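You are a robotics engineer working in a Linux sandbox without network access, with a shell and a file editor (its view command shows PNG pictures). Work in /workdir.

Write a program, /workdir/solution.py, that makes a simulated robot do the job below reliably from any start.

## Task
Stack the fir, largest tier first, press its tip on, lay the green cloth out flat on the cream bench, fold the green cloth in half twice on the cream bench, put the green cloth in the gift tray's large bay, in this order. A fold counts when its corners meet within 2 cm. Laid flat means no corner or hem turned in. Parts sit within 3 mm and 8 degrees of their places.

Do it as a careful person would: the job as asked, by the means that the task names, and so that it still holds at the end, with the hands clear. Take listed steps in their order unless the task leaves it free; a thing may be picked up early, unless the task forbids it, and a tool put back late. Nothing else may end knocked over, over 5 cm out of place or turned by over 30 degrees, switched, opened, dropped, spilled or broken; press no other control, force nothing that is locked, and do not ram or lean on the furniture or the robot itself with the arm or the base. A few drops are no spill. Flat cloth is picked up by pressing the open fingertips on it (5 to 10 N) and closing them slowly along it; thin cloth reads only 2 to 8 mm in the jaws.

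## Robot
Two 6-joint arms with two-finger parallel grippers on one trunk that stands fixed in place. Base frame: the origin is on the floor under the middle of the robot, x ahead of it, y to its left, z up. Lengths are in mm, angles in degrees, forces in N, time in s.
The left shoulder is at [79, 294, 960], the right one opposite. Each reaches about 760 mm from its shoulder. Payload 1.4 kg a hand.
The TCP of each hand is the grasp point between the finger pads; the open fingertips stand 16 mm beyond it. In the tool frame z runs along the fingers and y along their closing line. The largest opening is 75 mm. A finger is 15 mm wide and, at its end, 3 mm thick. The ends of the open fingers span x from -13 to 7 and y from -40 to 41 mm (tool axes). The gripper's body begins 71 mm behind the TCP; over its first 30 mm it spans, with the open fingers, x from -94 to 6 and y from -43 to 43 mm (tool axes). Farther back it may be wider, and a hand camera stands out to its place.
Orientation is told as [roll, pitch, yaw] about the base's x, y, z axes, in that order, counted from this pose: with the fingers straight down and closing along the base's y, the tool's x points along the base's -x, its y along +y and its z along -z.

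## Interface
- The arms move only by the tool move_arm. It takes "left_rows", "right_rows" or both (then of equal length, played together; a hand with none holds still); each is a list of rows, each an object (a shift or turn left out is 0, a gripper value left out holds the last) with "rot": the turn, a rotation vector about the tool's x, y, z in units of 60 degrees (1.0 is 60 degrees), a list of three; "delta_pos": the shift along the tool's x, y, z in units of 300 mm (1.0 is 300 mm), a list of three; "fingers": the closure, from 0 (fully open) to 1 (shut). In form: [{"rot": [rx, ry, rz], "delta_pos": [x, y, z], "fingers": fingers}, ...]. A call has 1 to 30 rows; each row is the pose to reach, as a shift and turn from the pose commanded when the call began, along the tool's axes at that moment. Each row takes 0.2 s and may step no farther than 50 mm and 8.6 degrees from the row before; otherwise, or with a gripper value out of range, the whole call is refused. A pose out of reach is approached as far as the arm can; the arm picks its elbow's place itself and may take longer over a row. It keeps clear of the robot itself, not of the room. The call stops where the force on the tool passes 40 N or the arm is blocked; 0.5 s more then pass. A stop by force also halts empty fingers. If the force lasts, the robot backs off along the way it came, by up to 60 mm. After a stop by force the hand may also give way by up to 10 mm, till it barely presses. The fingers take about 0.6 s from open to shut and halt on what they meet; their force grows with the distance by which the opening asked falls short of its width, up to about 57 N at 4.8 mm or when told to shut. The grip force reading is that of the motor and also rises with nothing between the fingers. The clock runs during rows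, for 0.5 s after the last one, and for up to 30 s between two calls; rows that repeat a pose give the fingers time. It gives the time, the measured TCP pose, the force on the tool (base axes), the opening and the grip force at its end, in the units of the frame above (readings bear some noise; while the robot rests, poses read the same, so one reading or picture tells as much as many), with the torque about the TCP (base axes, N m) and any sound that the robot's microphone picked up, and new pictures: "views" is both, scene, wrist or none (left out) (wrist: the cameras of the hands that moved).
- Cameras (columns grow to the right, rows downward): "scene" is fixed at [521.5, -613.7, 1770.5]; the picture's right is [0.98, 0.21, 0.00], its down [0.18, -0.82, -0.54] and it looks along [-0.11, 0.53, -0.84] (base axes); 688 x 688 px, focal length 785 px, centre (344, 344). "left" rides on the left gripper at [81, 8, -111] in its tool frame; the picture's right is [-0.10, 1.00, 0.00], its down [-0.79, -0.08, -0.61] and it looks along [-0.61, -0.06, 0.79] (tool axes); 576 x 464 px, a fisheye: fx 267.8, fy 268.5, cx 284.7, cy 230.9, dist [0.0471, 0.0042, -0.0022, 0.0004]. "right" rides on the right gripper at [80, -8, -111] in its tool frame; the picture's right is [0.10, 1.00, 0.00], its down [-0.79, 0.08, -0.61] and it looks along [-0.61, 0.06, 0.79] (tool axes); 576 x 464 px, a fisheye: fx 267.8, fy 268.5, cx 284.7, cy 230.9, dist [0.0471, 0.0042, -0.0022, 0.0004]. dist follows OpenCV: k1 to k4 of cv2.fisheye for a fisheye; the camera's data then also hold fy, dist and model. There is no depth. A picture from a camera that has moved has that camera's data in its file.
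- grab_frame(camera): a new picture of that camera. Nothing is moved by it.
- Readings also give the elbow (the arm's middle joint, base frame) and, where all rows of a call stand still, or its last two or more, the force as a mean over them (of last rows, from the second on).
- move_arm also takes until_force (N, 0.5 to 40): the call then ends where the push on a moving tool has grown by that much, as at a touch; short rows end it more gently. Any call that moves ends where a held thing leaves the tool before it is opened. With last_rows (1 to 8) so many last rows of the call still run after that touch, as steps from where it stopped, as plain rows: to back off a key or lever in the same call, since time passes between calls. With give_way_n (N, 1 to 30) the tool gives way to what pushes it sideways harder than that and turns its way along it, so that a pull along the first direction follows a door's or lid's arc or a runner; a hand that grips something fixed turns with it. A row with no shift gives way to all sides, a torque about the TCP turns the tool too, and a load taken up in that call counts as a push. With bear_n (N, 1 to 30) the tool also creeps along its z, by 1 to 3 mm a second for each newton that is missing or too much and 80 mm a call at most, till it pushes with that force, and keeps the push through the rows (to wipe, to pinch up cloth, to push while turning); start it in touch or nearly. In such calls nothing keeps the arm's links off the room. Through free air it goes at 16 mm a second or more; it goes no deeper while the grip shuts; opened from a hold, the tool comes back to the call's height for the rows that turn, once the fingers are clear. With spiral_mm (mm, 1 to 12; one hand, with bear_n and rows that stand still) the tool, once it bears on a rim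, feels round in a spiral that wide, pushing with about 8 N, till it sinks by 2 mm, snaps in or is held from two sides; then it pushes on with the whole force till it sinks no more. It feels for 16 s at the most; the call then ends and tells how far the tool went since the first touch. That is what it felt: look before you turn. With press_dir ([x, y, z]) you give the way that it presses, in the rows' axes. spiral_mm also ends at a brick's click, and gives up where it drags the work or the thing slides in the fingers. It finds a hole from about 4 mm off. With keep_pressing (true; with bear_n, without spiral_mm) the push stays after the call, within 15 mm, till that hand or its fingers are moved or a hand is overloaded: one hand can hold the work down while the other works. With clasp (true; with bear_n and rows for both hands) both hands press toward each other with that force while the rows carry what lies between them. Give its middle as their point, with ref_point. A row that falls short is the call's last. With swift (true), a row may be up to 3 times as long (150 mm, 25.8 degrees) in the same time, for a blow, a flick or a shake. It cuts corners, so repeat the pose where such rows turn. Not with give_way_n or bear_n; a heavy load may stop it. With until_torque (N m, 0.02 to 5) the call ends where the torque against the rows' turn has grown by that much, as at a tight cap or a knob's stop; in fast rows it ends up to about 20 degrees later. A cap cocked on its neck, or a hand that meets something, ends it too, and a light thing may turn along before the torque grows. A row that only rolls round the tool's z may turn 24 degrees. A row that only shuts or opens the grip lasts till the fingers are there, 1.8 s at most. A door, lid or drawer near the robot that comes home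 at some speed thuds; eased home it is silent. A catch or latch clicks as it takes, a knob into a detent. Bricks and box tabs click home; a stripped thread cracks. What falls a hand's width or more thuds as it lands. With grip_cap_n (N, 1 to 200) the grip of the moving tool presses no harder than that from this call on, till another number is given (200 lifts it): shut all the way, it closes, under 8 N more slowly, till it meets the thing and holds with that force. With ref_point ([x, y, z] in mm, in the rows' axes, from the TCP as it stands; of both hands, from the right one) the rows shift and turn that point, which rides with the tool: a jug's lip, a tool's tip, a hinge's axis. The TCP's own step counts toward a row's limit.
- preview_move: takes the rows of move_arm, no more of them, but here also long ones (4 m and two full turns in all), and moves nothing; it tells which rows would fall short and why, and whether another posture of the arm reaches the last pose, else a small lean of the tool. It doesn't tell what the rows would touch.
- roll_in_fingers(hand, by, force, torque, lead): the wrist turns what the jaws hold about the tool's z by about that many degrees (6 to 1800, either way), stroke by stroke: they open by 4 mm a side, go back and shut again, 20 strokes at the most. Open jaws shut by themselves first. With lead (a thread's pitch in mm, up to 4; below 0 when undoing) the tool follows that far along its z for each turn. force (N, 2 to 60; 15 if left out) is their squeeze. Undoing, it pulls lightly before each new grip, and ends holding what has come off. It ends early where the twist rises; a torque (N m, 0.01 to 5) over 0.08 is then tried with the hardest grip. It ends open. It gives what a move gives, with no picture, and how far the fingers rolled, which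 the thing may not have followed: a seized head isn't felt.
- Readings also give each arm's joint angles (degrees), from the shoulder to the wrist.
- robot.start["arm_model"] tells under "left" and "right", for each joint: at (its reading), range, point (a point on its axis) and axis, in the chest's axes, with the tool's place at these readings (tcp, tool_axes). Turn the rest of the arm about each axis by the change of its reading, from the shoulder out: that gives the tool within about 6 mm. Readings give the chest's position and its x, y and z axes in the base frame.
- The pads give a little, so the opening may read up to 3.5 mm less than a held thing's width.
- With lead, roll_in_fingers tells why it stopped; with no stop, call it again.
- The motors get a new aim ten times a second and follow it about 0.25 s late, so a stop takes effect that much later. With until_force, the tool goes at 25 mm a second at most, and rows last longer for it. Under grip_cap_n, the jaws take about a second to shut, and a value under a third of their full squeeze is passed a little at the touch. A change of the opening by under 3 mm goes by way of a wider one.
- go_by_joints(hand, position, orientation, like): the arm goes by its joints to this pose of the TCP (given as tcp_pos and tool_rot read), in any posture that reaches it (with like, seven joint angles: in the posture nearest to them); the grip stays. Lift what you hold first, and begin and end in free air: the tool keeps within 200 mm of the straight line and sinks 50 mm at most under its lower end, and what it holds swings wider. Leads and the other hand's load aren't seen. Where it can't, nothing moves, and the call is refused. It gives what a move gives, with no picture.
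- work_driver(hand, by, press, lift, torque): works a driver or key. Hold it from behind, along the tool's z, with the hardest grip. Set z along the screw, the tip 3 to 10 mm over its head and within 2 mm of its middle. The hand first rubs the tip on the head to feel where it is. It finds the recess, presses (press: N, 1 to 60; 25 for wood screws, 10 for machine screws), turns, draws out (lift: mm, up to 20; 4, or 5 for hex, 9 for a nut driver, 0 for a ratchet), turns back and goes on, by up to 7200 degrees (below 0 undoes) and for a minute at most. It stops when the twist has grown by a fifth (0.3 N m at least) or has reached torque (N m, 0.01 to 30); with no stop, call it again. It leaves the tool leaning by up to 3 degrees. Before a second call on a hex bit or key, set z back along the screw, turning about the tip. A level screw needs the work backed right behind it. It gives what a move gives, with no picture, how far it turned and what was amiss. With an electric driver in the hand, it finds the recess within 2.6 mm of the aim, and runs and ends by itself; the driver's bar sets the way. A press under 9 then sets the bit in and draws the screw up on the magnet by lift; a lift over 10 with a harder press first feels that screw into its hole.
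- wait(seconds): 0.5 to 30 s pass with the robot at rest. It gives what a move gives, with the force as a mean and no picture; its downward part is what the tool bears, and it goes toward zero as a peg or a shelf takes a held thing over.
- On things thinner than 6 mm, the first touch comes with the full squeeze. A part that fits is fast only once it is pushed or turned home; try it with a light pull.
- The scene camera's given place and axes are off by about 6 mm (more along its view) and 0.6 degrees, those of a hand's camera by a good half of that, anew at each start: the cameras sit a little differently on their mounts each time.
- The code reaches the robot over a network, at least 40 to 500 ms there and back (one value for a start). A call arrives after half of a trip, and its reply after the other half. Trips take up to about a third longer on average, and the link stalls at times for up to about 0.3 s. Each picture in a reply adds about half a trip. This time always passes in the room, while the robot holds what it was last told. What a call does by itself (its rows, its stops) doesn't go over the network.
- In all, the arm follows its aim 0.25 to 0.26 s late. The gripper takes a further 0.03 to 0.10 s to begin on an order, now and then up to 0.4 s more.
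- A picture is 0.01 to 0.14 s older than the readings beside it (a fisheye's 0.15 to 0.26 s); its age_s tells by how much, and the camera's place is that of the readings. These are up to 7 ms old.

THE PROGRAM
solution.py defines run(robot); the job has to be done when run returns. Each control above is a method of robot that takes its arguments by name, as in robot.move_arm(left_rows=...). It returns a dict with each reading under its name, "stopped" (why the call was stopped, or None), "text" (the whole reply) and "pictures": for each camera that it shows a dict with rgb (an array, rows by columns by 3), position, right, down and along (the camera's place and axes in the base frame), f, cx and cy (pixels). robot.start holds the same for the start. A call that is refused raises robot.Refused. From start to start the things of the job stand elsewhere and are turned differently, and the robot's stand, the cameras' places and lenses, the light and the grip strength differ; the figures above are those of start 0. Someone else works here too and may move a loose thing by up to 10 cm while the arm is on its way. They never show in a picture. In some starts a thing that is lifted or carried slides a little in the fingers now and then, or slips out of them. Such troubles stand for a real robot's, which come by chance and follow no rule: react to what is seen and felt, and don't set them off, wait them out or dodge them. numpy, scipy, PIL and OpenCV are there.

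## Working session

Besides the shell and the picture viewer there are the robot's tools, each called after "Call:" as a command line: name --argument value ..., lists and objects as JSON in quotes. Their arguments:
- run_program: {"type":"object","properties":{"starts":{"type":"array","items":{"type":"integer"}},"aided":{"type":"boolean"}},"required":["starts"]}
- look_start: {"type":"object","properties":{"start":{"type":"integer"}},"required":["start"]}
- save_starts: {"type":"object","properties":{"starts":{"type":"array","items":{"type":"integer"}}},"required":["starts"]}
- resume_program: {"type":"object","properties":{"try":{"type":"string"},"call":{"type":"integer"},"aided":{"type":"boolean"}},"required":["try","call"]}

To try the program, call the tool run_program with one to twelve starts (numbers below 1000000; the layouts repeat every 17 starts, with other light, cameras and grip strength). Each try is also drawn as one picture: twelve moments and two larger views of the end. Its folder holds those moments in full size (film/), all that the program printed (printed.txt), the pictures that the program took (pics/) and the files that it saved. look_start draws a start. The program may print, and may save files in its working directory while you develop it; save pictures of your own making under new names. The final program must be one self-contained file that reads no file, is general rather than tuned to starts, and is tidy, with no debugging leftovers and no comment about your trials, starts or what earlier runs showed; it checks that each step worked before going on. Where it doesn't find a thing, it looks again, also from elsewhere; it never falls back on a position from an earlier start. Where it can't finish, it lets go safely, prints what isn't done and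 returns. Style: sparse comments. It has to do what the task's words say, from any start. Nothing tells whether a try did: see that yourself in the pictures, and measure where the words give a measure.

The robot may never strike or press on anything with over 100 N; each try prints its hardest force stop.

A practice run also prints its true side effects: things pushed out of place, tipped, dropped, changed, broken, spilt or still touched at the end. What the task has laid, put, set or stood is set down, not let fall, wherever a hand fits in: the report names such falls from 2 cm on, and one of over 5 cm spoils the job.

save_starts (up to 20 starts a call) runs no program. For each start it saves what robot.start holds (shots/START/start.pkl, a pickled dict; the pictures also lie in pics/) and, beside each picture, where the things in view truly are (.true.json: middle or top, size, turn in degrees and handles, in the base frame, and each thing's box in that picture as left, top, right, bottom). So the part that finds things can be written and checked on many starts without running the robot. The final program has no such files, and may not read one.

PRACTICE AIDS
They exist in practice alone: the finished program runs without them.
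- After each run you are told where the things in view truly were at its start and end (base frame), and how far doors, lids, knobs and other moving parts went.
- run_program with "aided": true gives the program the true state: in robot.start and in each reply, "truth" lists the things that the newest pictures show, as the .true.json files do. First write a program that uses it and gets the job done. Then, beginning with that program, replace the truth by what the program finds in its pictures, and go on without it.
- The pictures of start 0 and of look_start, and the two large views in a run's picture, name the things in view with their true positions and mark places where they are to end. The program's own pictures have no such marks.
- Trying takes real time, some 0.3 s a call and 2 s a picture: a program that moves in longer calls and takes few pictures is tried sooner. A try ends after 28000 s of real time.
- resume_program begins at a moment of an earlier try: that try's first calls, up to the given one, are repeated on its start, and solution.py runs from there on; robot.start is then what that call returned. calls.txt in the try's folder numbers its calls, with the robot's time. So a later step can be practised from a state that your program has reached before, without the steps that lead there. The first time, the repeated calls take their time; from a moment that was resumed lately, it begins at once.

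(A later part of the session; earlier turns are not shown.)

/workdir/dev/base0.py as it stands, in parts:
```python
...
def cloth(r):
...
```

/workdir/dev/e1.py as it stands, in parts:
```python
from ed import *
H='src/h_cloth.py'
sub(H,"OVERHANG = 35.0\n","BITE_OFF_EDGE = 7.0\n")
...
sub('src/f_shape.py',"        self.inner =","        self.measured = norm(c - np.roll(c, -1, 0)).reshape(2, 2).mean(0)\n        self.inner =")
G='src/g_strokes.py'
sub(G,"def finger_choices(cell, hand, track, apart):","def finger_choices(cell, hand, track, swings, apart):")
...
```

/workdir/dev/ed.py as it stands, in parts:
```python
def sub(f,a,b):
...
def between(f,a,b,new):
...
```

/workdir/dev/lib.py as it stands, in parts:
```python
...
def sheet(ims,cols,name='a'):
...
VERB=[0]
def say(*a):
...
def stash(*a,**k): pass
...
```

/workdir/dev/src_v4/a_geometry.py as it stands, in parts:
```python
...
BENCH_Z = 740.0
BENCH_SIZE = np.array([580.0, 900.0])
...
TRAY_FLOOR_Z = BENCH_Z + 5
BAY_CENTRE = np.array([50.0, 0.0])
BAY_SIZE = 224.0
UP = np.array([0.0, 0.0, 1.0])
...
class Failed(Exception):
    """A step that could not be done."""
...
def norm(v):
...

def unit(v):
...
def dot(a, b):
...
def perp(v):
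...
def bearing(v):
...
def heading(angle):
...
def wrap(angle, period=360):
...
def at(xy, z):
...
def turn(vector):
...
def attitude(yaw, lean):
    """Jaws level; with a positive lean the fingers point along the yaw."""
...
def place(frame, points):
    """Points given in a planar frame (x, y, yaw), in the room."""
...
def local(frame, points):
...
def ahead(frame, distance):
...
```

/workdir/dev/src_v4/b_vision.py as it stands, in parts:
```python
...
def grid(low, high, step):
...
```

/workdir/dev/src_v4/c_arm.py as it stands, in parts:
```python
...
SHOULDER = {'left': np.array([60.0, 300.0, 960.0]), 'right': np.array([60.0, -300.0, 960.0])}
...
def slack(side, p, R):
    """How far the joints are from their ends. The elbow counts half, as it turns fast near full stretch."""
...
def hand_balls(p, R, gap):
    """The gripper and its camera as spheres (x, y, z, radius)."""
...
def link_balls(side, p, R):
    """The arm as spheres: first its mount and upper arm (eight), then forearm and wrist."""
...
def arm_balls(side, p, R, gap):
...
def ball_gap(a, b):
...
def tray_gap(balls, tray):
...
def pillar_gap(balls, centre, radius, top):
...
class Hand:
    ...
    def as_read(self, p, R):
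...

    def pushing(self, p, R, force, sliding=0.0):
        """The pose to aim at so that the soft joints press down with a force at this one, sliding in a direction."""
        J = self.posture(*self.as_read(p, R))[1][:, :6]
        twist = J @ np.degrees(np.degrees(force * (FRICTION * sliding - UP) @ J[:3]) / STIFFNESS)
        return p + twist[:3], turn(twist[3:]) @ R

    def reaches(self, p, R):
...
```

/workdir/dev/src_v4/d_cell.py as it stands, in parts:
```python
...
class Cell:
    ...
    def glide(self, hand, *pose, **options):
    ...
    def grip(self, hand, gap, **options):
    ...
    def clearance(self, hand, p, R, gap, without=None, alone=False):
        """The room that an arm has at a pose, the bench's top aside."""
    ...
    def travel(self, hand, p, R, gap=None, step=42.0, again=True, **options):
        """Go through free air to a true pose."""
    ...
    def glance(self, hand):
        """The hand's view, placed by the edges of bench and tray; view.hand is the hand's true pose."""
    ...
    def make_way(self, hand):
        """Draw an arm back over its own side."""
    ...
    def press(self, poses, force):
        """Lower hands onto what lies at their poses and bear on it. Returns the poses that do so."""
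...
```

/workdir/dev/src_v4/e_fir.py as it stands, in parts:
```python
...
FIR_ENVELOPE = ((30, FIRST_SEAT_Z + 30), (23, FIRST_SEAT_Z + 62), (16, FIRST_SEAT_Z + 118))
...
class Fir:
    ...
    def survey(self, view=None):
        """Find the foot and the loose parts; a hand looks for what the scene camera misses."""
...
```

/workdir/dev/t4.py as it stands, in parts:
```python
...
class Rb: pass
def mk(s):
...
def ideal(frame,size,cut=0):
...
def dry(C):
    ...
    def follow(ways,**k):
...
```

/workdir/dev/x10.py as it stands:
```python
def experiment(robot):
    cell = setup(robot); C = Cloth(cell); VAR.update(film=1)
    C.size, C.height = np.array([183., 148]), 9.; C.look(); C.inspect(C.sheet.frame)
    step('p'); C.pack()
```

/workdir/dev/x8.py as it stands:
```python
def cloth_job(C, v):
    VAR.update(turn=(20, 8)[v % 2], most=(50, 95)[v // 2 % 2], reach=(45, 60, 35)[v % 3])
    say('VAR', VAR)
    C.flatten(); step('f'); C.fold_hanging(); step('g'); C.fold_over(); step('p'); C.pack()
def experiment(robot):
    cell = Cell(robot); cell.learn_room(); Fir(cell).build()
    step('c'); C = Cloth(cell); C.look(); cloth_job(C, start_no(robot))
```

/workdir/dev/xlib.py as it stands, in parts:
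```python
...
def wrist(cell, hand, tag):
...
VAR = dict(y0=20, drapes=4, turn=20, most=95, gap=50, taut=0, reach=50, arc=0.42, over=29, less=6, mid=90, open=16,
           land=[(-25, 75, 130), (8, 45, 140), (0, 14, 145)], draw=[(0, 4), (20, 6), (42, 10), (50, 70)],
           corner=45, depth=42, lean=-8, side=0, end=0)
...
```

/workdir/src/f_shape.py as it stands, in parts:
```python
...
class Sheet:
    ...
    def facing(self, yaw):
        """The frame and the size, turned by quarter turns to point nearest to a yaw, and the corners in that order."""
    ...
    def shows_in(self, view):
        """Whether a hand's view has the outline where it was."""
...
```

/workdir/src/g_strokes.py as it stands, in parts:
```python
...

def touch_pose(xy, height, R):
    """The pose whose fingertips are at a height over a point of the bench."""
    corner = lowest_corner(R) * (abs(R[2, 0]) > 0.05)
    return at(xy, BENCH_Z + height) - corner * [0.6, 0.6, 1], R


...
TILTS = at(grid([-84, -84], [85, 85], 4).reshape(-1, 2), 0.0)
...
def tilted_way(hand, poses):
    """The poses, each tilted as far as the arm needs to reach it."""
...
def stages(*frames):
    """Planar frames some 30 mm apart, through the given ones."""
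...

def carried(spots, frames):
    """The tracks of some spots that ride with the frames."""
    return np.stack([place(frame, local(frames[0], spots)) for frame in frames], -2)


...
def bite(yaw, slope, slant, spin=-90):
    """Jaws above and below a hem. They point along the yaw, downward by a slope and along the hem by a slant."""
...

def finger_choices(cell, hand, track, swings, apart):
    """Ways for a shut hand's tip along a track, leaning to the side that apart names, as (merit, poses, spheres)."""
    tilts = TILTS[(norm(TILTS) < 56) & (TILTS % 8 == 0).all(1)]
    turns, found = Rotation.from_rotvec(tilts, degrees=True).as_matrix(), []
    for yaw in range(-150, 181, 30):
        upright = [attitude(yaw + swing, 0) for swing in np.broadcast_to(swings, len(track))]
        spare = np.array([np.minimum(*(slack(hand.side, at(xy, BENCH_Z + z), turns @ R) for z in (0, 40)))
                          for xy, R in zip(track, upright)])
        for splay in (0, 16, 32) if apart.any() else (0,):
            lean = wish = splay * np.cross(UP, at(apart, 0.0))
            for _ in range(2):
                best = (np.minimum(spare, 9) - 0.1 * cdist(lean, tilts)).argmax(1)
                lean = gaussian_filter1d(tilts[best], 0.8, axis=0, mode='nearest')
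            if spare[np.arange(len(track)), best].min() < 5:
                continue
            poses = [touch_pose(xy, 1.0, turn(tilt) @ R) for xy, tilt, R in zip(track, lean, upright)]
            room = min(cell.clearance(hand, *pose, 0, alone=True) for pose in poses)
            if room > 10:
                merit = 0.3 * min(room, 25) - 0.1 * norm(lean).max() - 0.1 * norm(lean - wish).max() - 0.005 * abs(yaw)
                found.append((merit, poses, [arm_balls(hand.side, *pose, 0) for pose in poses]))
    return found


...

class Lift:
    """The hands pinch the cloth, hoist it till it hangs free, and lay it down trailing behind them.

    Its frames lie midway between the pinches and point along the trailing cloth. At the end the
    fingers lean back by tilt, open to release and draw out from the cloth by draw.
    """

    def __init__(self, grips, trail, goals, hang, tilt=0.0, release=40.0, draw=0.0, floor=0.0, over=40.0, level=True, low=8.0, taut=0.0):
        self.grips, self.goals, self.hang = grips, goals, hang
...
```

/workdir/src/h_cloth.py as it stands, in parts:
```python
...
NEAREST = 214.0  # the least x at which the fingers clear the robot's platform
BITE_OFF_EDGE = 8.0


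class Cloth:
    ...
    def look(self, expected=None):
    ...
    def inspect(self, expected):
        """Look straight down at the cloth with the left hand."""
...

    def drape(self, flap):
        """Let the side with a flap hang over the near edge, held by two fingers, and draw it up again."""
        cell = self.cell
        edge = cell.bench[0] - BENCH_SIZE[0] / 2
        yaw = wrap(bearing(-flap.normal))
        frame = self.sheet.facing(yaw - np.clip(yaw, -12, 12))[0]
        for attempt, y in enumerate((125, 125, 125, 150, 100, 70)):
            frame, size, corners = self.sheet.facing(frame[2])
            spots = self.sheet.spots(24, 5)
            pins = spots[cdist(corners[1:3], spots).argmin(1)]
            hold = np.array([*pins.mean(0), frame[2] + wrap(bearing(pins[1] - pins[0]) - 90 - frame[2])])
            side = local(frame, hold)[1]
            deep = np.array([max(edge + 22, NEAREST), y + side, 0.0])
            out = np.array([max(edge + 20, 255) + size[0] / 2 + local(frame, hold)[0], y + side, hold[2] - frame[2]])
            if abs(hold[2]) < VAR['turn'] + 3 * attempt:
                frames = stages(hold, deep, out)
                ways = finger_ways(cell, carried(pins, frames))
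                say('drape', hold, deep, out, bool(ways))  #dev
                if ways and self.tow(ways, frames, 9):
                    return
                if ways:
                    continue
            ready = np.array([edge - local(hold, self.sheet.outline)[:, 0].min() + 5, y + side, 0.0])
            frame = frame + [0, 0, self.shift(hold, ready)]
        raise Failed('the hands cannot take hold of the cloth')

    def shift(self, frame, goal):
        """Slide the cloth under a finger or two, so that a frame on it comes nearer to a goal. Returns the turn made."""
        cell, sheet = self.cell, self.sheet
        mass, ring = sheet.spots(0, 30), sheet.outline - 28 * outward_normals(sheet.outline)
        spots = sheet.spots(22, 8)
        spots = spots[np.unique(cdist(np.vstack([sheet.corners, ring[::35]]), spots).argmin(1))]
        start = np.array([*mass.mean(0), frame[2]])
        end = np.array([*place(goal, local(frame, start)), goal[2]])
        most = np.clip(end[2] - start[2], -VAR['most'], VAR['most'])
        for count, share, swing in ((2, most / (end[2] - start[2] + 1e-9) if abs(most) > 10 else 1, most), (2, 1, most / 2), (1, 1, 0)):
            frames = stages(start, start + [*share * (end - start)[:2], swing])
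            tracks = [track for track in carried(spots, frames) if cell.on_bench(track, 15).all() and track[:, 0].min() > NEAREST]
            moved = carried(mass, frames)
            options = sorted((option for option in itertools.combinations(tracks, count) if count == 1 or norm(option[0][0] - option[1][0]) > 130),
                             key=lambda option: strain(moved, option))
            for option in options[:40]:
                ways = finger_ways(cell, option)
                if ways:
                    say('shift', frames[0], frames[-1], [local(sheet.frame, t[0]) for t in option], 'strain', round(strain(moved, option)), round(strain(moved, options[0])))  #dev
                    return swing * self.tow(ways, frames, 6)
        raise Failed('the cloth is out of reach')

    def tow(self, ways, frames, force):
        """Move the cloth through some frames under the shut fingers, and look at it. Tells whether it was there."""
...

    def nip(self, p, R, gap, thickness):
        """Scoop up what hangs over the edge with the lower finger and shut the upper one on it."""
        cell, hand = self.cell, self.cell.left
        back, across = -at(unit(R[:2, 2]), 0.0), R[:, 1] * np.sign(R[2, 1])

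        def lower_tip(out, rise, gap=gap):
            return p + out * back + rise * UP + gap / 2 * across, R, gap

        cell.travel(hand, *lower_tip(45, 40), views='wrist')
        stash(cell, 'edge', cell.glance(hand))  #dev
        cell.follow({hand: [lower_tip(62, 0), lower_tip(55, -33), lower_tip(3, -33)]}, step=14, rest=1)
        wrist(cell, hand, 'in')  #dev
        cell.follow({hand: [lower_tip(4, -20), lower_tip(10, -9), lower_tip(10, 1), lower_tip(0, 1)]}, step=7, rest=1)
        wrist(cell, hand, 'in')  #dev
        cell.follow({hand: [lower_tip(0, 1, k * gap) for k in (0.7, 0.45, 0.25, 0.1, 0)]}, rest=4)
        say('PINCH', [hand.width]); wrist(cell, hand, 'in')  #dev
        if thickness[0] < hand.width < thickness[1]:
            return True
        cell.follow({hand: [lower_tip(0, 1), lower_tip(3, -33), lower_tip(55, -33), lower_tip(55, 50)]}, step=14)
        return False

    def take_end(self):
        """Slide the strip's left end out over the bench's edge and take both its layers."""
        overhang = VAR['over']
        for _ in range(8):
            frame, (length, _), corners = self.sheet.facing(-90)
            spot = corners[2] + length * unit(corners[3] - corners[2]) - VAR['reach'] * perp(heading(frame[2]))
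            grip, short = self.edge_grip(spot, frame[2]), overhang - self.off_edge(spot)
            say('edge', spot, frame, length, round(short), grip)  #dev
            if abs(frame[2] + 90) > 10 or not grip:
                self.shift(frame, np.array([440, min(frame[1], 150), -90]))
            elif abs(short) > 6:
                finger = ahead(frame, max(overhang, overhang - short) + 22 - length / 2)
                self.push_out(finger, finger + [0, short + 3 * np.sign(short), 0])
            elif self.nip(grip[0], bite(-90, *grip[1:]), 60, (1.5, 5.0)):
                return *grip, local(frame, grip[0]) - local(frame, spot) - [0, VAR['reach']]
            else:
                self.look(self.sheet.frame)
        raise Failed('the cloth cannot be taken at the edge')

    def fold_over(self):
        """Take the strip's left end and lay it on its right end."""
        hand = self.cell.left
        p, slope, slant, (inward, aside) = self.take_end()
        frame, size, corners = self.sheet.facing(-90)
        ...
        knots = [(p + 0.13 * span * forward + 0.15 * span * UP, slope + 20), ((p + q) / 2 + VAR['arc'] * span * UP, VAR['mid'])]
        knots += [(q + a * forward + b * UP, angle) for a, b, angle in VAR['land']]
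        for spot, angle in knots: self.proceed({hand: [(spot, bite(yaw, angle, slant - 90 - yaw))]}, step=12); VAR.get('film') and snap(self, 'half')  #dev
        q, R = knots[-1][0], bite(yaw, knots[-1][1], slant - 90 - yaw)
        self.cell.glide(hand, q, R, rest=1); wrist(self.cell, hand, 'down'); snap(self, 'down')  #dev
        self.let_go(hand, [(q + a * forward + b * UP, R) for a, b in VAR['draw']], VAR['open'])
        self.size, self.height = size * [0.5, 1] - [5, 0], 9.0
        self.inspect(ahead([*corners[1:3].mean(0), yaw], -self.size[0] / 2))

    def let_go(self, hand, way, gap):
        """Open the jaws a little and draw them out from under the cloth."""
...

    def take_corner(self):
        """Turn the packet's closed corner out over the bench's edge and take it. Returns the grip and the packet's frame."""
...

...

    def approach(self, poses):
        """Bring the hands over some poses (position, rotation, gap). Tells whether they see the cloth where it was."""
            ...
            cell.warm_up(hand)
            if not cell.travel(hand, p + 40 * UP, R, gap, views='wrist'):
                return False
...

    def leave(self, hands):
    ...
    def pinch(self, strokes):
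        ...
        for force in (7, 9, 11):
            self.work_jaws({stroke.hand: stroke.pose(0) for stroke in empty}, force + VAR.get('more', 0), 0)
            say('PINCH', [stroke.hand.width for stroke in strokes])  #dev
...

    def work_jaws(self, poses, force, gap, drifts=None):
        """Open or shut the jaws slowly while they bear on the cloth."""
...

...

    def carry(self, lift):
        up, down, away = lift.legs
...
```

```bash
cd /workdir/dev && cat t4.py t6.py ed.py; cd ../runs; for s in 0 2 3 7 9 12; do grep -h "^SHEET\|^TRUE\|^STEP" 023_start$s/say.txt | awk '/STEP g/{exit} {print}' | tail -5 | grep -v STEP | cut -c1-130; done
```

```text
from lib import *
VERB[0]=1
exec(open('xlib.py').read())
import lib; lib.VAR=VAR; lib.snap=lib.wrist=lambda *a:None
class Rb: pass
def mk(s):
    d,t=load(s); r=Rb(); r.start=d; cell=Cell(r); cell.camera=trueview(s); cell.bench=np.array([*t['cream bench']['top'][:2],0]); cell.tray=np.array([*t['gift tray']['centre'][:2],0]); cell.post=cell.tray[:2]+[-115,50]
    fr=lambda t:(lambda P:np.array([*P[2],bearing(P[0]-P[2])]))(np.array(t['green cloth']['own_corners'])[:,:2])
    o=place(fr(t),local(fr(load(5)[1]),find_outline(trueview(5),np.array([457,-95,0.]))))
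    C=Cloth(cell); C.sheet=Sheet(o,np.ones(len(o),bool),CLOTH_SIZE); return C,cell
def ideal(frame,size,cut=0):
    b=box(size)
    if cut: b=np.array([b[0],b[1],b[2]-[0,cut],b[2]-[cut,0],b[3]])
    o=place(frame,sides(b,2,1)[0]); return Sheet(o,np.ones(len(o),bool),np.array(size,float),frame)
def dry(C):
    cell=C.cell; C.pinch=lambda c:True; C.carry=lambda l:None; C.n=0
    def look(e): C.sheet=ideal(np.array(e),C.size)
    def tow(ways,frames,force):
        e=C.sheet.frame; e=np.array([*place(frames[-1],local(frames[0],e)),e[2]+frames[-1][2]-frames[0][2]])
        if force==9: C.n+=1; C.sheet=ideal(np.array([*e[:2],wrap(e[2],180)]),C.size,120*(C.n==1))
        else: C.sheet=Sheet(place(frames[-1],local(frames[0],C.sheet.outline)),C.sheet.shown,C.size,e)
        return True
    def follow(ways,**k):
        for h,w in ways.items():
            sl=min(slack(h.side,*q[:2]) for q in w); room=min(cell.clearance(h,*q[:2],20) for q in w)
            if sl<4 or room<15: say('   TIGHT',h.side,w[-1][0],round(sl),round(room))
            h.aim=h.reading=w[-1][:2]; h.width=3
        return True
    cell.follow=follow; cell.travel=lambda h,p,R,*a,**k: follow({h:[(p,R)]}); cell.glance=lambda h:None
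    C.look,C.tow=look,tow
from t4 import *
exec(open('x8.py').read())
for s in map(int,sys.argv[1:]):
    C,cell=mk(s); dry(C); t=time.time()
    try: cloth_job(C,s)
    except Failed as e: print('FAILED',e)
    print('==',s,round(time.time()-t))
def sub(f,a,b):
    f='/workdir/'+f; s=open(f).read(); assert s.count(a)==1,(f,a[:60],s.count(a)); open(f,'w').write(s.replace(a,b))
def between(f,a,b,new):
    f='/workdir/'+f; s=open(f).read(); assert s.count(a)==1,(f,a,s.count(a)); i=s.index(a); j=s.index(b,i) if b else len(s); open(f,'w').write(s[:i]+new+s[j:])
SHEET [388.4 127.7 84.6] [3, 3, 0, 0] [374. 298. 376. 299.] area 0.99
TRUE [[223, -49, 741], [522, -71, 741], [553, 301, 741], [256, 327, 741]] 1.0 744.0
SHEET [416.3 131. -3. ] [3, 3, 2, 0] [148. 385. 148. 372.] area 0.999
TRUE [[490, -66, 741], [493, -62, 741], [488, 318, 742], [484, 311, 741]] 0.52 759.0
SHEET [431.6 110. 90.8] [4, 4, 2, 1] [363. 300. 377. 301.] area 1.053
TRUE [[286, -82, 741], [584, -69, 741], [577, 293, 741], [278, 297, 741]] 1.0 755.0
SHEET [416.8 115.8 175.8] [3, 3, 3, 0] [148. 373. 149. 386.] area 1.008
TRUE [[489, -82, 741], [490, -79, 741], [489, 301, 742], [488, 297, 741]] 0.53 759.0
SHEET [415.3 120.9 89.9] [2, 2, 1, 1] [360. 298. 376. 299.] area 0.97
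TRUE [[266, -69, 741], [564, -61, 741], [564, 300, 741], [266, 310, 741]] 0.99 756.0
SHEET [414.9 125.2 176.2] [3, 3, 2, 2] [147. 365. 147. 383.] area 0.977
TRUE [[486, -73, 741], [486, -69, 742], [488, 310, 742], [488, 303, 741]] 0.52 759.0
SHEET [432.7 125.1 85.9] [3, 1, 1, 0] [374. 299. 373. 298.] area 0.991
TRUE [[273, -55, 741], [569, -70, 741], [594, 306, 747], [298, 319, 741]] 1.0 747.0
SHEET [416. 126.1 -1.8] [6, 2, 2, -1] [145. 382. 151. 372.] area 1.004
TRUE [[488, -68, 741], [489, -63, 741], [492, 317, 742], [489, 306, 741]] 0.52 760.0
SHEET [400.7 120.9 91. ] [3, 3, 1, 1] [365. 299. 376. 300.] area 1.038
TRUE [[256, -72, 741], [553, -59, 741], [545, 305, 741], [246, 306, 741]] 0.98 754.0
SHEET [418.7 124.6 177. ] [5, 4, 3, -2] [145. 370. 147. 385.] area 0.995
TRUE [[485, -71, 741], [487, -72, 742], [493, 309, 741], [480, 303, 741]] 0.52 761.0
SHEET [397.8 121.6 90.9] [3, 2, 2, 1] [368. 299. 377. 299.] area 0.989
TRUE [[254, -71, 741], [552, -59, 741], [545, 312, 747], [246, 308, 741]] 1.0 747.0
SHEET [412.7 121.1 176.9] [6, 2, 2, 1] [151. 374. 146. 380.] area 1.003
TRUE [[484, -73, 741], [486, -69, 741], [490, 311, 744], [489, 306, 741]] 0.52 759.0
```

```bash
cd /workdir && cp -r src dev/src_v5
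cd dev && cat > e.py <<'E'
from ed import *
G='src/g_strokes.py'; H='src/h_cloth.py'
between(G,'def finger_choices','class Lift','''def jaw_pose(tip, R, gap):
    """The pose and gap at which the lower fingertip is at a point."""
    return tip + gap / 2 * np.sign(R[2, 1]) * R[:, 1], R, gap


def finger_choices(cell, hand, track, swings, apart):
    """Ways for a shut hand's tip along a track, leaning to the side that apart names, as (merit, poses)."""
    tilts = TILTS[(norm(TILTS) < 56) & (TILTS % 8 == 0).all(1)]
    turns, found = Rotation.from_rotvec(tilts, degrees=True).as_matrix(), []
    for yaw in range(-150, 181, 30):
        upright = [attitude(yaw + swing, 0) for swing in np.broadcast_to(swings, len(track))]
        spare = np.array([np.minimum(*(slack(hand.side, *hand.roughly(at(xy, BENCH_Z + z), turns @ R)) for z in (0, 40)))
                          for xy, R in zip(track, upright)])
        for splay in (0, 16, 32) if apart.any() else (0,):
            lean = wish = splay * np.cross(UP, at(apart, 0.0))
            for _ in range(2):
                best = (np.minimum(spare, 9) - 0.1 * cdist(lean, tilts)).argmax(1)
                lean = gaussian_filter1d(tilts[best], 0.8, axis=0, mode='nearest')
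            if spare[np.arange(len(track)), best].min() < 5:
                continue
            poses = [touch_pose(xy, 1.0, turn(tilt) @ R) for xy, tilt, R in zip(track, lean, upright)]
            room = min(cell.clearance(hand, *pose, 0, alone=True) for pose in poses)
            if room > 10:
                found.append((0.3 * min(room, 25) - 0.1 * norm(lean).max() - 0.1 * norm(lean - wish).max() - 0.005 * abs(yaw), poses))
    return found


def swept(hand, way, gap=0):
    """The arm's spheres along a way and over its ends, where they are and where the robot's guard takes them to be."""
    poses = way[::2] + way[-1:] + [(p + HOVER * UP, R) for p, R in (way[0], way[-1])]
    return [arm_balls(hand.side, *version, gap) for pose in poses for version in (pose, hand.roughly(*pose))]


def finger_ways(cell, tracks, swings=0.0):
    """Give one or two tracks on the bench to the shut hands. Returns their poses, or None."""
    options = []
    for hands in (cell.hands, cell.hands[::-1]):
        if (any(norm(track - SHOULDER[hand.side][:2]).max() > 650 for hand, track in zip(hands, tracks))
                or ((tracks[0] - tracks[-1])[:, 1] * np.sign(SHOULDER[hands[0].side][1])).min() < -10):
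            continue
        choices = [[(merit, way, swept(hand, way)) for merit, way in finger_choices(cell, hand, track, swings, unit(track - other))]
                   for hand, track, other in zip(hands, tracks, tracks[::-1])]
        for option in itertools.product(*choices):
            merits, ways, balls = zip(*option)
            room = min(map(ball_gap, *balls)) if len(ways) > 1 else 50
            if room > 25:
                options.append((sum(merits) + 0.2 * min(room, 50), dict(zip(hands, ways))))
    for _, ways in sorted(options, key=lambda option: -option[0]):
        if all(slack(hand.side, *hand.as_read(*pose)) > 2 for hand, way in ways.items() for pose in way):
            return ways
    return None


def pin_beside(cell, spot, way, gap):
    """The left hand's pose on a spot that leaves the right hand room for a way, or None."""
    taken, away = swept(cell.right, way, gap), unit(spot - way[0][0][:2])
    options = [(merit, pin[0], min(ball_gap(a, b) for a in swept(cell.left, pin) for b in taken))
               for merit, pin in finger_choices(cell, cell.left, [spot], 0.0, away[None])]
    options = [(merit + 0.4 * min(room, 30), pin, room) for merit, pin, room in options if room > 4]
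    say('   pin', [round(o[2]) for o in sorted(options, key=lambda o: -o[0])])  #dev
    return max(options, key=lambda option: option[0])[1] if options else None


''')
sub(G,'''def carried(spots''','''def arc(start, end):
    """Planar frames that turn evenly about the one pole which takes the start to the end."""
    t, swing = np.linspace(0, 1, len(stages(start, end))), end[2] - start[2]
    chords = norm(end[:2] - start[:2]) * t * np.sinc(t * swing / 360) / np.sinc(swing / 360)
    return at(start[:2] + chords[:, None] * heading(bearing(end - start) + (t - 1) * swing / 2), start[2] + t * swing)


def carried(spots''')
sub(G,'''def touch_pose(xy''','''HOVER = 40.0


def touch_pose(xy''')
sub('src/c_arm.py','''    def pushing(self''','''    def roughly(self, p, R):
        """As read, by the latest error alone."""
        return p - self.bias[:3], turn(-self.bias[3:]) @ R

    def pushing(self''')
E
python3 e.py && python3 -c "
from lib import *
R=bite(-90,20,45); print(R[:,0]*10,R[:,1]*10,R[:,2]*10)
R=bite(90,26,25,90); print(R[:,0]*10,R[:,1]*10,R[:,2]*10)
print(arc(np.array([347,198,0.]),np.array([490,122,90.])))
"
```

```text
[-7.1 -6.6 -2.4] [ 0.   3.4 -9.4] [ 7.1 -6.6 -2.4]
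[-9.1  3.8 -1.9] [-0.   4.4  9. ] [ 4.2  8.1 -4. ]
[[347.  198.    0. ]
 [352.9 182.8   8.2]
 [360.9 168.5  16.4]
 [370.8 155.5  24.5]
 [382.5 144.1  32.7]
 [395.7 134.5  40.9]
 [410.1 126.8  49.1]
 [425.5 121.3  57.3]
 [441.5 118.   65.5]
 [457.8 117.   73.6]
 [474.1 118.3  81.8]
 [490.  122.   90. ]]
```

```bash
cd /workdir/dev && cat > e.py <<'E'
from ed import *
G='src/g_strokes.py'; H='src/h_cloth.py'
between(H,'    def drape(self','    def shift(self','''    def drape(self, flap):
        """Let the side with a flap hang over the near edge, held by two fingers, and draw it up again."""
        cell = self.cell
        edge = cell.bench[0] - BENCH_SIZE[0] / 2
        yaw = wrap(bearing(-flap.normal))
        yaw -= np.clip(yaw, -12, 12)
        for attempt, offset in enumerate((0, 0, -30, 30, 0, -60)):
            frame, size, corners = self.sheet.facing(yaw)
            spots, yaw = self.sheet.spots(24, 5), frame[2]
            pins = spots[cdist(corners[1:3], spots).argmin(1)]
            hold = np.array([*pins.mean(0), yaw + wrap(bearing(pins[1] - pins[0]) - 90 - yaw)])
            front, side = local(frame, hold)
            spread = np.clip(size[1] + 2 - norm(corners[2] - corners[1]), 0, 16) * unit(pins - hold[:2]) / 2
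            ways = None
            for y in (125, 150, 100, 175, 70) if abs(hold[2]) < 20 + 3 * attempt else ():
                frames = stages(hold, np.array([max(edge + 22, NEAREST), y + side, 0.0]),
                                np.array([max(edge + 20, 255) + size[0] / 2 + front, y + side, hold[2] - yaw]))
                ways = finger_ways(cell, carried(pins, frames) + np.linspace(0, spread, len(frames), axis=1))
                say('drape', hold, y, spread[0], bool(ways))  #dev
                if ways:
                    break
            if not ways:
                yaw += self.shift(hold, np.array([edge - local(hold, self.sheet.outline)[:, 0].min() + 5, 125 + offset + side, 0.0]))
            elif self.tow(ways, frames, 9):
                return
        raise Failed('the hands cannot take hold of the cloth')

''')
between(H,'    def nip(self','    def take_end(self','''    def clamp(self, hand, tip, R):
        """Bring the upper finger down on the lower one, which stays at a point. Tells whether flat layers are held."""
        self.proceed({hand: [jaw_pose(tip, R, gap) for gap in np.arange(hand.gap - 5, -1, -5)]}, rest=3)
        say('PINCH', [hand.width]); wrist(self.cell, hand, 'in')  #dev
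        return 1.5 < hand.width < 6

    def nip(self, p, R):
        """Scoop up what hangs over the edge with the left hand's lower finger, and clamp it."""
        cell, hand = self.cell, self.cell.left

        def way(*places):
            return [jaw_pose(p - at(out * unit(R[:2, 2]), -rise), R, 60) for out, rise in places]

        cell.travel(hand, *way((45, 40))[0], views='wrist')
        view = cell.glance(hand)
        stash(cell, 'edge', view)  #dev
        if not self.sheet.shows_in(view):
            return False
        cell.follow({hand: way((62, 0), (55, -33), (3, -33))}, step=14, rest=1)
        cell.follow({hand: way((4, -20), (10, -9), (10, 1), (0, 1))}, step=7, rest=1)
        wrist(cell, hand, 'in')  #dev
        if self.clamp(hand, p + 2 * UP, R):
            return True
        cell.follow({hand: way((0, 1), (3, -33), (55, -33), (55, 50))}, step=7)
        return False

''')
sub(H,"self.nip(grip[0], bite(-90, *grip[1:]), 60, (1.5, 5.0))","self.nip(grip[0], bite(-90, *grip[1:]))")
between(H,'        knots += [(q + a','        self.let_go(hand, [(q','''        knots += [(q + a * forward + b * UP, angle) for a, b, angle in VAR['land']]
        way = [(spot, bite(yaw, angle, slant - 90 - yaw)) for spot, angle in knots]
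        self.proceed({hand: way}, step=10, rest=2)
        q, R = way[-1]
        wrist(self.cell, hand, 'down')  #dev
''')
between(H,'    def take_corner(self','    def approach(self','''    def swing_round(self, frame, goals):
        """Draw the cloth round to one of some goals under a finger, set where the bench's friction does not twist it."""
        mass, spots = self.sheet.spots(0, 15), self.sheet.spots(26, 8)
        options = []
        for goal in goals:
            frames = arc(frame, goal)
            drag = unit(carried(mass, frames[:2])[:, 1] - mass)
            torque = np.abs(dot(mass - spots[:, None], perp(drag)).mean(1))
            cost = torque - 0.2 * (spots - mass.mean(0)) @ unit(drag.mean(0)) + 0.1 * norm(goal - np.mean(goals, 0))
            options.append((cost.min(), spots[cost.argmin()], frames))
        for cost, spot, frames in sorted(options, key=lambda option: option[0]):
            ways = finger_ways(self.cell, [carried(spot, frames)], frames[:, 2] - frame[2])
            if ways:
                say('swing', frame, frames[-1], local(frame, spot), round(cost), [h.side for h in ways])  #dev
                return (frames[-1, 2] - frame[2]) * self.tow(ways, frames, 5)
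        raise Failed('the cloth is out of reach')

    def slide_under(self, nose, pin):
        """While the left hand pins the packet, the right one slides a finger under its creased side and clamps it."""
        cell, left, right = self.cell, self.cell.left, self.cell.right
        first, last = self.spatula_way(nose)
        if not self.approach({left: (*pin, 0)}):
            return False
        cell.press({left: pin}, 5)
        cell.travel(right, first[0] + HOVER * UP, *first[1:], views='wrist')
        view = cell.glance(right)
        stash(cell, 'edge', view)  #dev
        offset = (cell.press({right: first[:2]}, 2)[right][0] - first[0]) * UP
        cell.glide(right, last[0] + offset - UP, last[1], step=5, rest=2)
        wrist(cell, right, 'in')  #dev
        held = self.clamp(right, at(ahead(nose, SPATULA_DEPTH), BENCH_Z + 5) + offset, last[1])
        if not held:
            cell.follow({right: [last, first, (first[0] + HOVER * UP, first[1])]}, step=7)
        self.leave([left])
        cell.make_way(left)
        return held

    @staticmethod
    def spatula_way(nose):
        return [jaw_pose(at(ahead(nose, depth), BENCH_Z + 3), bite(nose[2], 26, 25, 90), 40) for depth in (-22, SPATULA_DEPTH)]

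    def haul(self, nose, bay, length):
        """Draw the packet low over the rim, so that it never hangs, and let go of it on the bay's floor."""
        hand = self.cell.right
        start, aside = local(bay, ahead(nose, SPATULA_DEPTH))
        rim, end = BAY_SIZE / 2, SPATULA_DEPTH - length / 2 - 5
        way = []
        for s in np.linspace(start, end, 20)[1:]:
            share = np.interp(s, [rim, start], [0, 1])
            z = np.interp(s, [end, end + 40, rim - 50, rim + 30, start - 30, start], [19, 39, 52, 52, 22, 5])
            way.append((at(place(bay, [s, share ** 2 * aside]), BENCH_Z + z),
                        bite(bay[2] + share * (nose[2] - bay[2]), np.interp(start - s, [0, 30, 100], [26, 45, 55]), 25, 90)))
        way = tilted_way(hand, way)
        self.proceed({hand: way}, step=12, rest=2)
        self.let_go(hand, [(at(ahead(bay, end - back), BENCH_Z + z), way[-1][1]) for back, z in ((0, 22), (25, 34), (40, 59), (45, 100))], 24)

    def pack(self):
        """Turn the packet's first crease toward the tray, take it there and draw it into the large bay."""
        cell = self.cell
        bay, yaw = np.array([*place(cell.tray, BAY_CENTRE), cell.tray[2] + 90]), 0.0
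        goals = at(place(bay, grid([350, -40], [431, 41], 20).reshape(-1, 2)), bay[2])
        for _ in range(7):
            frame, size, corners = self.sheet.facing(yaw)
            nose, yaw = np.array([*corners[[0, 3]].mean(0), frame[2]]), frame[2]
            way = self.spatula_way(nose)
            ready = (abs(yaw - bay[2]) < 20 and cdist([nose[:2]], goals[:, :2]).min() < 30
                     and all(cell.right.reaches(*pose[:2]) and cell.clearance(cell.right, *pose, alone=True) > 8 for pose in way))
            pin = ready and pin_beside(cell, place(nose, [88, 0]), way, 40)
            say('nose', nose, ready, bool(pin))  #dev
            if not pin:
                yaw += self.swing_round(nose, goals)
            elif self.slide_under(nose, pin):
                self.haul(nose, bay, size[0])
                self.height += TRAY_FLOOR_Z - BENCH_Z
                self.look(bay + [0, 0, self.sheet.frame[2] - yaw])
                return
            else:
                self.look(self.sheet.frame)
            self.inspect(self.sheet.frame)
        raise Failed('the hands cannot take hold of the folded cloth')

''')
between(H,'    def work_jaws(self','    def carry(self','''    def gather(self, poses, force):
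        """Shut the jaws slowly while they bear on the cloth."""
        self.proceed({hand: [(*hand.pushing(*pose, force), gap) for gap in np.linspace(hand.gap, 0, 9)[1:]]
                      for hand, pose in self.cell.press(poses, force).items()}, rest=1)

    def proceed(self, ways, **options):
        """Follow some ways, going on after a stop."""
        for _ in range(4):
            if self.cell.follow(ways, **options):
                return
            done = np.argmin(np.sum([[norm(p - hand.pose[0]) + sum(abs(g - hand.width) for g in gap) for p, _, *gap in way]
                                     for hand, way in ways.items()], 0))
            ways = {hand: way[min(done + 1, len(way) - 1):] for hand, way in ways.items()}

''')
sub(H,"self.work_jaws({stroke.hand: stroke.pose(0) for stroke in empty}, force + VAR.get('more', 0), 0)","self.gather({stroke.hand: stroke.pose(0) for stroke in empty}, force)")
sub(H,"BITE_OFF_EDGE = 8.0\n","BITE_OFF_EDGE = 8.0\nSPATULA_DEPTH = 32.0\n")
sub(H,"p + 40 * UP, R, gap","p + HOVER * UP, R, gap")
E
python3 e.py && cat > t7.py <<'E'
from t4 import *
for s in map(int,sys.argv[1:]):
    C,cell=mk(s); dry(C); t=time.time(); C.size=np.array([183.,150]); C.sheet=ideal(np.array([421,cell.bench[1]+187,-90.]),C.size)
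    C.inspect=lambda e:None; C.approach=lambda p:True; cell.press=lambda poses,f:(cell.follow({h:[p] for h,p in poses.items()}),poses)[1]; cell.right.gap=40
    try: C.pack()
    except Failed as e: print('FAILED',e)
    print('==',s,cell.bench,round(time.time()-t))
E
python3 t7.py 5 10 3 7 12
```

```text
nose [346.  92.   0.] False False
swing [346.  92.   0.] [472. -40.  90.] [ 32.  -59.5] 12 ['right']Traceback (most recent call last):
  File "/workdir/dev/t7.py", line 5, in <module>
    try: C.pack()
         ~~~~~~^^
  File "/workdir/src/h_cloth.py", line 326, in pack
    pin = ready and pin_beside(cell, place(nose, [88, 0]), way, 40)
                    ~~~~~~~~~~^^^^^^^^^^^^^^^^^^^^^^^^^^^^^^^^^^^^^
  File "/workdir/src/g_strokes.py", line 195, in pin_beside
    taken, away = swept(cell.right, way, gap), unit(spot - way[0][0][:2])
                  ~~~~~^^^^^^^^^^^^^^^^^^^^^^
  File "/workdir/src/g_strokes.py", line 169, in swept
    poses = way[::2] + way[-1:] + [(p + HOVER * UP, R) for p, R in (way[0], way[-1])]
                                                           ^^^^
ValueError: too many values to unpack (expected 2)
```

```bash
cd /workdir/dev && cat > e.py <<'E'
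from ed import *
G='src/g_strokes.py'; H='src/h_cloth.py'
sub(G,"def swept(hand, way, gap=0):","def swept(hand, way):")
sub(G,"*version, gap) for pose","*version, 0) for pose")
between(G,'def pin_beside','class Lift','''def pin_beside(cell, spot, p, R, gap):
    """The left hand's pose on a spot that leaves the right hand room for a pose, or None."""
    taken, options = arm_balls('right', p, R, gap), []
    for merit, (pin,) in finger_choices(cell, cell.left, [spot], 0.0, unit(spot - p[None, :2])):
        room = ball_gap(arm_balls('left', *pin, 0), taken)
        if room > 15 and cell.left.reaches(*pin):
            options.append((merit + 0.4 * min(room, 30), pin))
    return max(options, key=lambda option: option[0])[1] if options else None


''')
sub(H,"[88, 0]), way, 40)","[88, 0]), *way[1])")
E
python3 e.py; python3 t7.py 5 10 3 7 12
```

```text
nose [346.  92.   0.] False False
swing [346.  92.   0.] [472. -40.  90.] [ 32.  -59.5] 12 ['right']
nose [472. -40.  90.] True True
   TIGHT right [472.    0.8 760. ] 25 4
   TIGHT right [472.  -8. 745.] 25 5
PINCH [3]
   TIGHT right [ 432. -438.  759.] 19 -17
== 5 [457. -95.   0.] 1
nose [346. 242.   0.] False False
swing [346. 242.   0.] [472. 110.  90.] [ 32.  -59.5] 12 ['left']
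nose [472. 110.  90.] True True
   TIGHT right [472.  150.8 760. ] 34 4
   TIGHT right [472. 142. 745.] 34 5
PINCH [3]
   TIGHT right [ 432. -288.  759.] 19 -17
== 10 [457.  55.   0.] 1
nose [346.  92.   0.] False False
swing [346.  92.   0.] [552.  -0.  90.] [ 80.  -59.5] -9 ['left']
nose [552.  -0.  90.] True True
PINCH [3]
   TIGHT right [ 532. -438.  759.] 18 -19
== 3 [557. -95.   0.] 1
nose [346. 242.   0.] False False
swing [346. 242.   0.] [552. 150.  90.] [ 80.  -59.5] -9 ['left']
nose [552. 150.  90.] True True
PINCH [3]
   TIGHT right [ 532. -288.  759.] 16 -19
== 7 [557.  55.   0.] 1
nose [346. 192.   0.] False False
swing [346. 192.   0.] [502.  80.  90.] [ 32.  -59.5] -7 ['left']
nose [502.  80.  90.] True True
   TIGHT right [502.  120.8 760. ] 32 4
   TIGHT right [502. 112. 745.] 32 5
PINCH [3]
   TIGHT right [ 482. -338.  759.] 25 -18
== 12 [507.   5.   0.] 1
```

```bash
cd /workdir/dev && cat > t8.py <<'E'
from t4 import *
C,cell=mk(12); dry(C)
def pr(ways,**k):
    for p,R,*g in ways[cell.right]:
        b=hand_balls(p,R,g[0] if g else 3); L=link_balls('right',p,R)
        print(p, round(tray_gap(b,cell.tray)), round(min(pillar_gap(np.vstack([b,L]),cell.post,*s) for s in FIR_ENVELOPE)), round(ball_gap(b,L[:8])), round(cell.clearance(cell.right,p,R,3,alone=True)))
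C.proceed=pr
C.haul(np.array([502,80,90.]),np.array([482,-290,90.]),150)
E
python3 t8.py
```

```text
[498.9  88.3 758.4] 127 118 246 118
[496.   64.6 764.3] 131 123 247 123
[493.4  40.9 767.4] 119 121 246 119
[491.1  17.3 770.4] 109 119 246 109
[489.   -6.4 773.5] 93 107 246 93
[487.2 -30.1 776.6] 77 96 246 77
[485.7 -53.8 779.7] 66 87 244 66
[484.4 -77.5 782.8] 60 68 242 60
[ 483.4 -101.2  785.9] 51 45 233 45
[ 482.7 -124.8  789. ] 40 25 224 25
[ 482.2 -148.5  792. ] 27 5 216 5
[ 482.  -172.2  792. ] 18 -14 210 -14
[ 482.  -195.9  792. ] 27 -18 205 -18
[ 482.  -219.6  792. ] 44 -3 202 -3
[ 482.  -243.3  789.2] 64 17 201 17
[ 482.  -266.9  784.8] 64 36 202 36
[ 482.  -290.6  780.4] 60 58 204 58
[ 482.  -314.3  770.8] 47 79 209 47
[ 482. -338.  759.] 27 99 217 27
[ 482. -338.  762.] 18 99 215 29
[ 482. -363.  774.] 14 126 213 24
[ 482. -378.  799.] 23 146 203 32
[ 482. -383.  840.] 61 156 187 68
```

```bash
cd /workdir/dev && grep -A30 "^PINCH" ../runs/027_start12/say.txt | grep "^  \. .* r " | cut -c1-150; cat > t8.py <<'E'
from t4 import *
import lib
VERB[0]=0
b0=lib.bite
for s in (5,12,7):
  C,cell=mk(s); dry(C); bay=np.array([*place(cell.tray,BAY_CENTRE),90.])
  for spin,slant in ((90,25),(90,12),(90,5),(90,0),(90,-10),(-90,0),(-90,-15),(-90,15)):
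    lib.bite=lambda y,sl,a,b: b0(y,sl,slant,spin); out=[]
    def pr(ways,**k):
        w=ways[cell.right]; out.append((round(min(slack('right',*q[:2]) for q in w)),round(min(cell.clearance(cell.right,*q[:2],q[2] if q[2:] else 3,alone=True) for q in w))))
    C.proceed=pr; nose=ahead(bay,400)
    w=C.spatula_way(nose); pr({cell.right:w}); b=hand_balls(*w[1]); b=b[norm(b[:,:3]-w[1][0])>50]
    C.haul(nose,bay,150); print(s,spin,slant,out,round((b[:,2]-b[:,3]).min()-740))
E
python3 t8.py
```

```text
  . 39 r t 699.0 n 3 [488.4 124.1 762. ] e [-1.7 0.4 -1. ] F [3.5 1.1 -3. ] w 3.2 
  . 40 r t 703.4 n 19 [488.6 -102.3 776. ] e [-1.1 0.3 -1. ] F [0.5 0.4 -1.5] w 3.2 
  . 41 r t 704.8 n 4 [489.2 -142.7 793.2] e [-0.6 -0.2 1.1] F [1.3 0.6 -1.1] w 3.2 
  . 43 r t 707.1 n 7 [490. -221.3 792.5] e [0.3 1.3 0.5] F [-2. 0.3 -0.2] w 2.9 
  . 45 r t 709.8 n 8 [490. -310.1 779. ] e [-0.4 -1.1 -0. ] F [-2.7 1.7 1.2] w 3.2 
  . 47 r t 711.4 n 4 [491.3 -346.2 760.8] e [0.9 2.9 1.8] F [-2.4 1.9 1.7] w 3.2 
  . 49 r t 714.4 n 11 [490.8 -392.9 836.8] e [0.5 1.2 -2.1] F [1.5 -0.2 -1.5] w 24.1 
5 90 25 [(19, 90), (18, -19), (26, 14)] 7
5 90 12 [(25, 88), (24, 6), (5, 15)] 8
5 90 5 [(26, 89), (16, 20), (6, 15)] 9
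5 90 0 [(23, 91), (7, 21), (6, 17)] 9
5 90 -10 [(18, 96), (5, 20), (5, 20)] 8
5 -90 0 [(-23, 91), (-8, -38), (5, -6)] 9
5 -90 -15 [(-7, 95), (-8, -55), (5, -15)] 7
5 -90 15 [(-54, 88), (-4, -41), (3, -6)] 8
12 90 25 [(32, 82), (25, -19), (31, 14)] 7
12 90 12 [(26, 88), (25, 6), (19, 15)] 8
12 90 5 [(20, 89), (19, 20), (5, 15)] 9
12 90 0 [(16, 88), (12, 21), (5, 15)] 9
12 90 -10 [(-8, 30), (2, 20), (5, 17)] 8
12 -90 0 [(-11, 91), (-8, -39), (4, -5)] 9
12 -90 -15 [(-1, 85), (-7, -47), (3, -16)] 7
12 -90 15 [(-33, 88), (-8, -43), (4, -6)] 8
7 90 25 [(18, 62), (18, -19), (28, 14)] 7
7 90 12 [(5, 62), (2, 6), (13, 15)] 8
7 90 5 [(-11, 31), (3, 20), (4, 15)] 9
7 90 0 [(-18, 13), (3, 21), (4, 15)] 9
7 90 -10 [(-36, 13), (2, 20), (3, 20)] 8
7 -90 0 [(-10, 72), (-8, -33), (2, -11)] 9
7 -90 -15 [(0, 74), (-11, -53), (1, -23)] 7
7 -90 15 [(-29, 39), (-12, -60), (5, -6)] 8
```

```bash
cd /workdir/dev && cat > e.py <<'E'
from ed import *
G='src/g_strokes.py'; H='src/h_cloth.py'
sub(H,"bite(nose[2], 26, 25, 90)","bite(nose[2], 26, SPATULA_SLANT, 90)")
sub(H,"[26, 45, 55]), 25, 90)","[26, 45, 55]), SPATULA_SLANT, 90)")
sub(H,"SPATULA_DEPTH = 32.0\n","SPATULA_DEPTH = 32.0\nSPATULA_SLANT = 12.0  # with more, the hand's camera would brush the fir\n")
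sub(H,"share ** 2 * aside]","share ** 2 * (aside + 5) - 5]")
sub(H,"grid([350, -40], [431, 41], 20)","grid([330, -40], [411, 41], 20)")
E
python3 e.py; python3 t7.py 3 7 2 | grep -v PINCH; cd ..; dev/build.sh dev/xlib.py dev/x10.py
```

```text
nose [346.  92.   0.] False False
swing [346.  92.   0.] [532. -40.  90.] [ 56.  -59.5] -9 ['left']
nose [532. -40.  90.] True True
   TIGHT right [ 537. -438.  759.] 5 10
   TIGHT right [ 532. -483.  840.] 3 20
== 3 [557. -95.   0.] 1
nose [346. 242.   0.] False False
swing [346. 242.   0.] [532. 110.  90.] [ 56.  -59.5] -9 ['left']
nose [532. 110.  90.] True True
   TIGHT right [ 537. -288.  759.] 13 10
== 7 [557.  55.   0.] 0
nose [346. 142.   0.] False False
swing [346. 142.   0.] [532.  10.  90.] [ 56.  -59.5] -9 ['left']
nose [532.  10.  90.] True True
   TIGHT right [ 537. -388.  759.] 7 10
   TIGHT right [ 532. -433.  840.] 3 19
== 2 [557. -45.   0.] 1
2070 solution.py
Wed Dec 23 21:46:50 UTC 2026
```

Call:
resume_program --try "025_start12" --call 351 --aided true

```text
start 12: the program ran to its end; ended at 720 s after 43 calls; force stops 0; side effects: none; picture: runs/028_start12/film.png
truly, at the start (base frame, mm): largest fir tier middle [412.0, -43.0, 748.0], turned 80.0 degrees; large fir tier middle [508.0, -81.0, 748.0], turned 107.0 degrees; middle fir tier middle [310.0, -87.0, 748.0], turned -36.0 degrees; small fir tier middle [646.0, -115.0, 748.0], turned -69.0 degrees; smallest fir tier middle [495.0, 1.0, 748.0], turned 158.0 degrees; fir tip middle [341.0, -5.0, 755.0], turned 101.0 degrees; green cloth middle [459.0, 219.0, 742.0], its own corners [[281.0, 335.0, 741.0], [537.0, 201.0, 742.0], [656.0, 125.0, 741.0], [504.0, 253.0, 741.0]], 65% lying open; cream bench top [507.0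, 5.0, 740.0], turned -90.0 degrees; gift tray's large bay top [482.0, -290.0, 745.0], turned -90.0 degrees; fir tree foot middle [317.0, -240.0, 809.0], turned -90.0 degrees; gift tray middle [432.0, -290.0, 755.0], turned -90.0 degrees
truly, at the end (base frame, mm): largest fir tier middle [311.0, -266.0, 787.0], turned 5.0 degrees; large fir tier middle [311.0, -266.0, 804.0], turned 47.0 degrees; middle fir tier middle [311.0, -266.0, 821.0], turned -89.0 degrees; small fir tier middle [311.0, -266.0, 838.0], turned -180.0 degrees; smallest fir tier middle [311.0, -265.0, 855.0], turned -16.0 degrees; fir tip middle [312.0, -265.0, 880.0], turned 36.0 degrees; green cloth middle [507.0, -222.0, 760.0], its own corners [[544.0, -58.0, 753.0], [545.0, -71.0, 756.0], [591.0, -233.0, 746.0], [591.0, -236.0, 746.0]], 29% lying open; cream bench top [507.0, 5.0, 740.0], turned -90.0 degrees; gift tray's large bay top [482.0, -291.0, 745.0], turned -90.0 degrees; gift tray middle [432.0, -291.0, 755.0], turned -90.0 degrees; fir tree foot middle [311.0, -265.0, 809.0], turned -90.0 degrees
```

```bash
cd /workdir/dev && python3 film.py 300 5 28 && grep -v '^   glance\|lags\|RESTATE' ../runs/028_*/say.txt | cut -c1-160 | tail -32
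```

```text
  . 19 l t 669.0 n 8 [520.8 93.1 743.4] e [-8.1 -3.9 4.9] F [1.9 -1.7 5.6] w 0.0 
  . 20 l t 671.3 n 8 [571.6 119.8 742.9] e [-3.1 -6.5 4.7] F [-1.3 -0.7 6.7] w 0.0 
  . 21 l t 672.7 n 4 [572.5 119.2 787.2] e [0.9 -0.7 -2.8] F [4.4 -1.4 -1. ] w 0.0 
  . 22 l t 675.5 n 10 [361.6 299.8 984.6] e [1.6 -0.2 -0.5] F [1.7 0.2 0.7] w 0.0 
SHEET [506.9 158.2 0.8] [9, 4, 3, 2] [186. 142. 188. 153.] area 0.999
TRUE [[593, 227, 741], [588, 229, 741], [597, 225, 741], [589, 228, 744]] 0.27 765.0
  . 24 l t 678.6 n 10 [532.3 150.3 865.7] e [1.5 -0.3 3.8] F [-0.9 0.4 0.1] w 75.1 
SHEET [505.3 157.9 0.2] [4, 2, 0, 0] [174. 141. 181. 150.] area 1.59
TRUE [[593, 227, 741], [588, 229, 741], [597, 225, 741], [589, 228, 744]] 0.27 765.0
inspect 0.5607985480943739
  . 25 l t 681.3 n 8 [360.5 299.5 982.4] e [0.5 -0.6 -2.6] F [2. 0.3 0.2] w 75.1 
SHEET [506.9 158.2 0.8] [9, 3, 3, 3] [186. 143. 188. 153.] area 0.998
TRUE [[593, 227, 741], [588, 229, 741], [597, 225, 741], [589, 228, 744]] 0.27 765.0
nose [511.4 84.5 90.8] True True
  . 27 l t 684.5 n 10 [512.5 172.1 780.9] e [2.4 -0.5 -0.2] F [-2.1 0.6 -0. ] w 0.0 
   shows 247 0.91
  . 28 l t 686.3 n 5 [510.8 173.3 749.5] e [0.6 0.7 1.5] F [0. 0. 0.8] w 0.0 
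  . 29 l t 688.0 n 5 [509.7 173.8 741.7] e [-0.7 -2. 5.3] F [2. 0. 6.8] w 0.0 
  . 30 r t 691.6 n 15 [508.6 70.7 802.8] e [-2.9 -0.6 1.8] F [-1.7 -0.9 1. ] w 39.7 
  . 31 r t 693.5 n 5 [509.8 71.4 768.7] e [-1.8 0.1 0.7] F [-2.1 -0.8 1.4] w 39.7 
  . 32 r t 695.2 n 5 [510.3 71. 760.9] e [-2. 1.4 4.8] F [-3.1 -1.7 3.6] w 39.4 
  . 33 r t 698.6 n 14 [511.4 125.5 762.3] e [0.5 0.1 2.3] F [-1.1 -1.7 2.1] w 39.4 
  . 35 r t 701.7 n 11 [511.2 118. 748.8] e [0.2 1.5 3.9] F [-0.1 0.7 1.3] w 3.8 
PINCH [3.8]
  . 37 l t 703.4 n 4 [509.5 173.2 787.6] e [-0.1 -0.5 -2.4] F [0.5 -0.3 -1.3] w 0.0 
  . 38 l t 706.3 n 11 [256.6 393.5 982.6] e [1.8 2.7 -2.4] F [0.9 0.2 0.8] w 0.0 
  . 39 r t 713.0 n 43 [496.5 -225.7 791.5] e [1.6 -0.3 0.9] F [-1.8 1.5 0.1] w 3.5 
  . 40 r t 716.2 n 43 [495.4 -332. 759.6] e [0.1 -0.5 0.6] F [-2.4 1.4 0.9] w 3.5 
  . 41 r t 719.3 n 12 [491.2 -376. 837. ] e [0.8 0.6 -3. ] F [0.6 -0.4 0.2] w 23.5 
SHEET [494.4 -271.5 167.1] [72, 31, 3, 3] [185. 143. 187. 148.] area 1.044
TRUE [[551, -51, 753], [552, -64, 756], [599, -226, 746], [599, -229, 746]] 0.29 791.0
cpu 7.733549657
```

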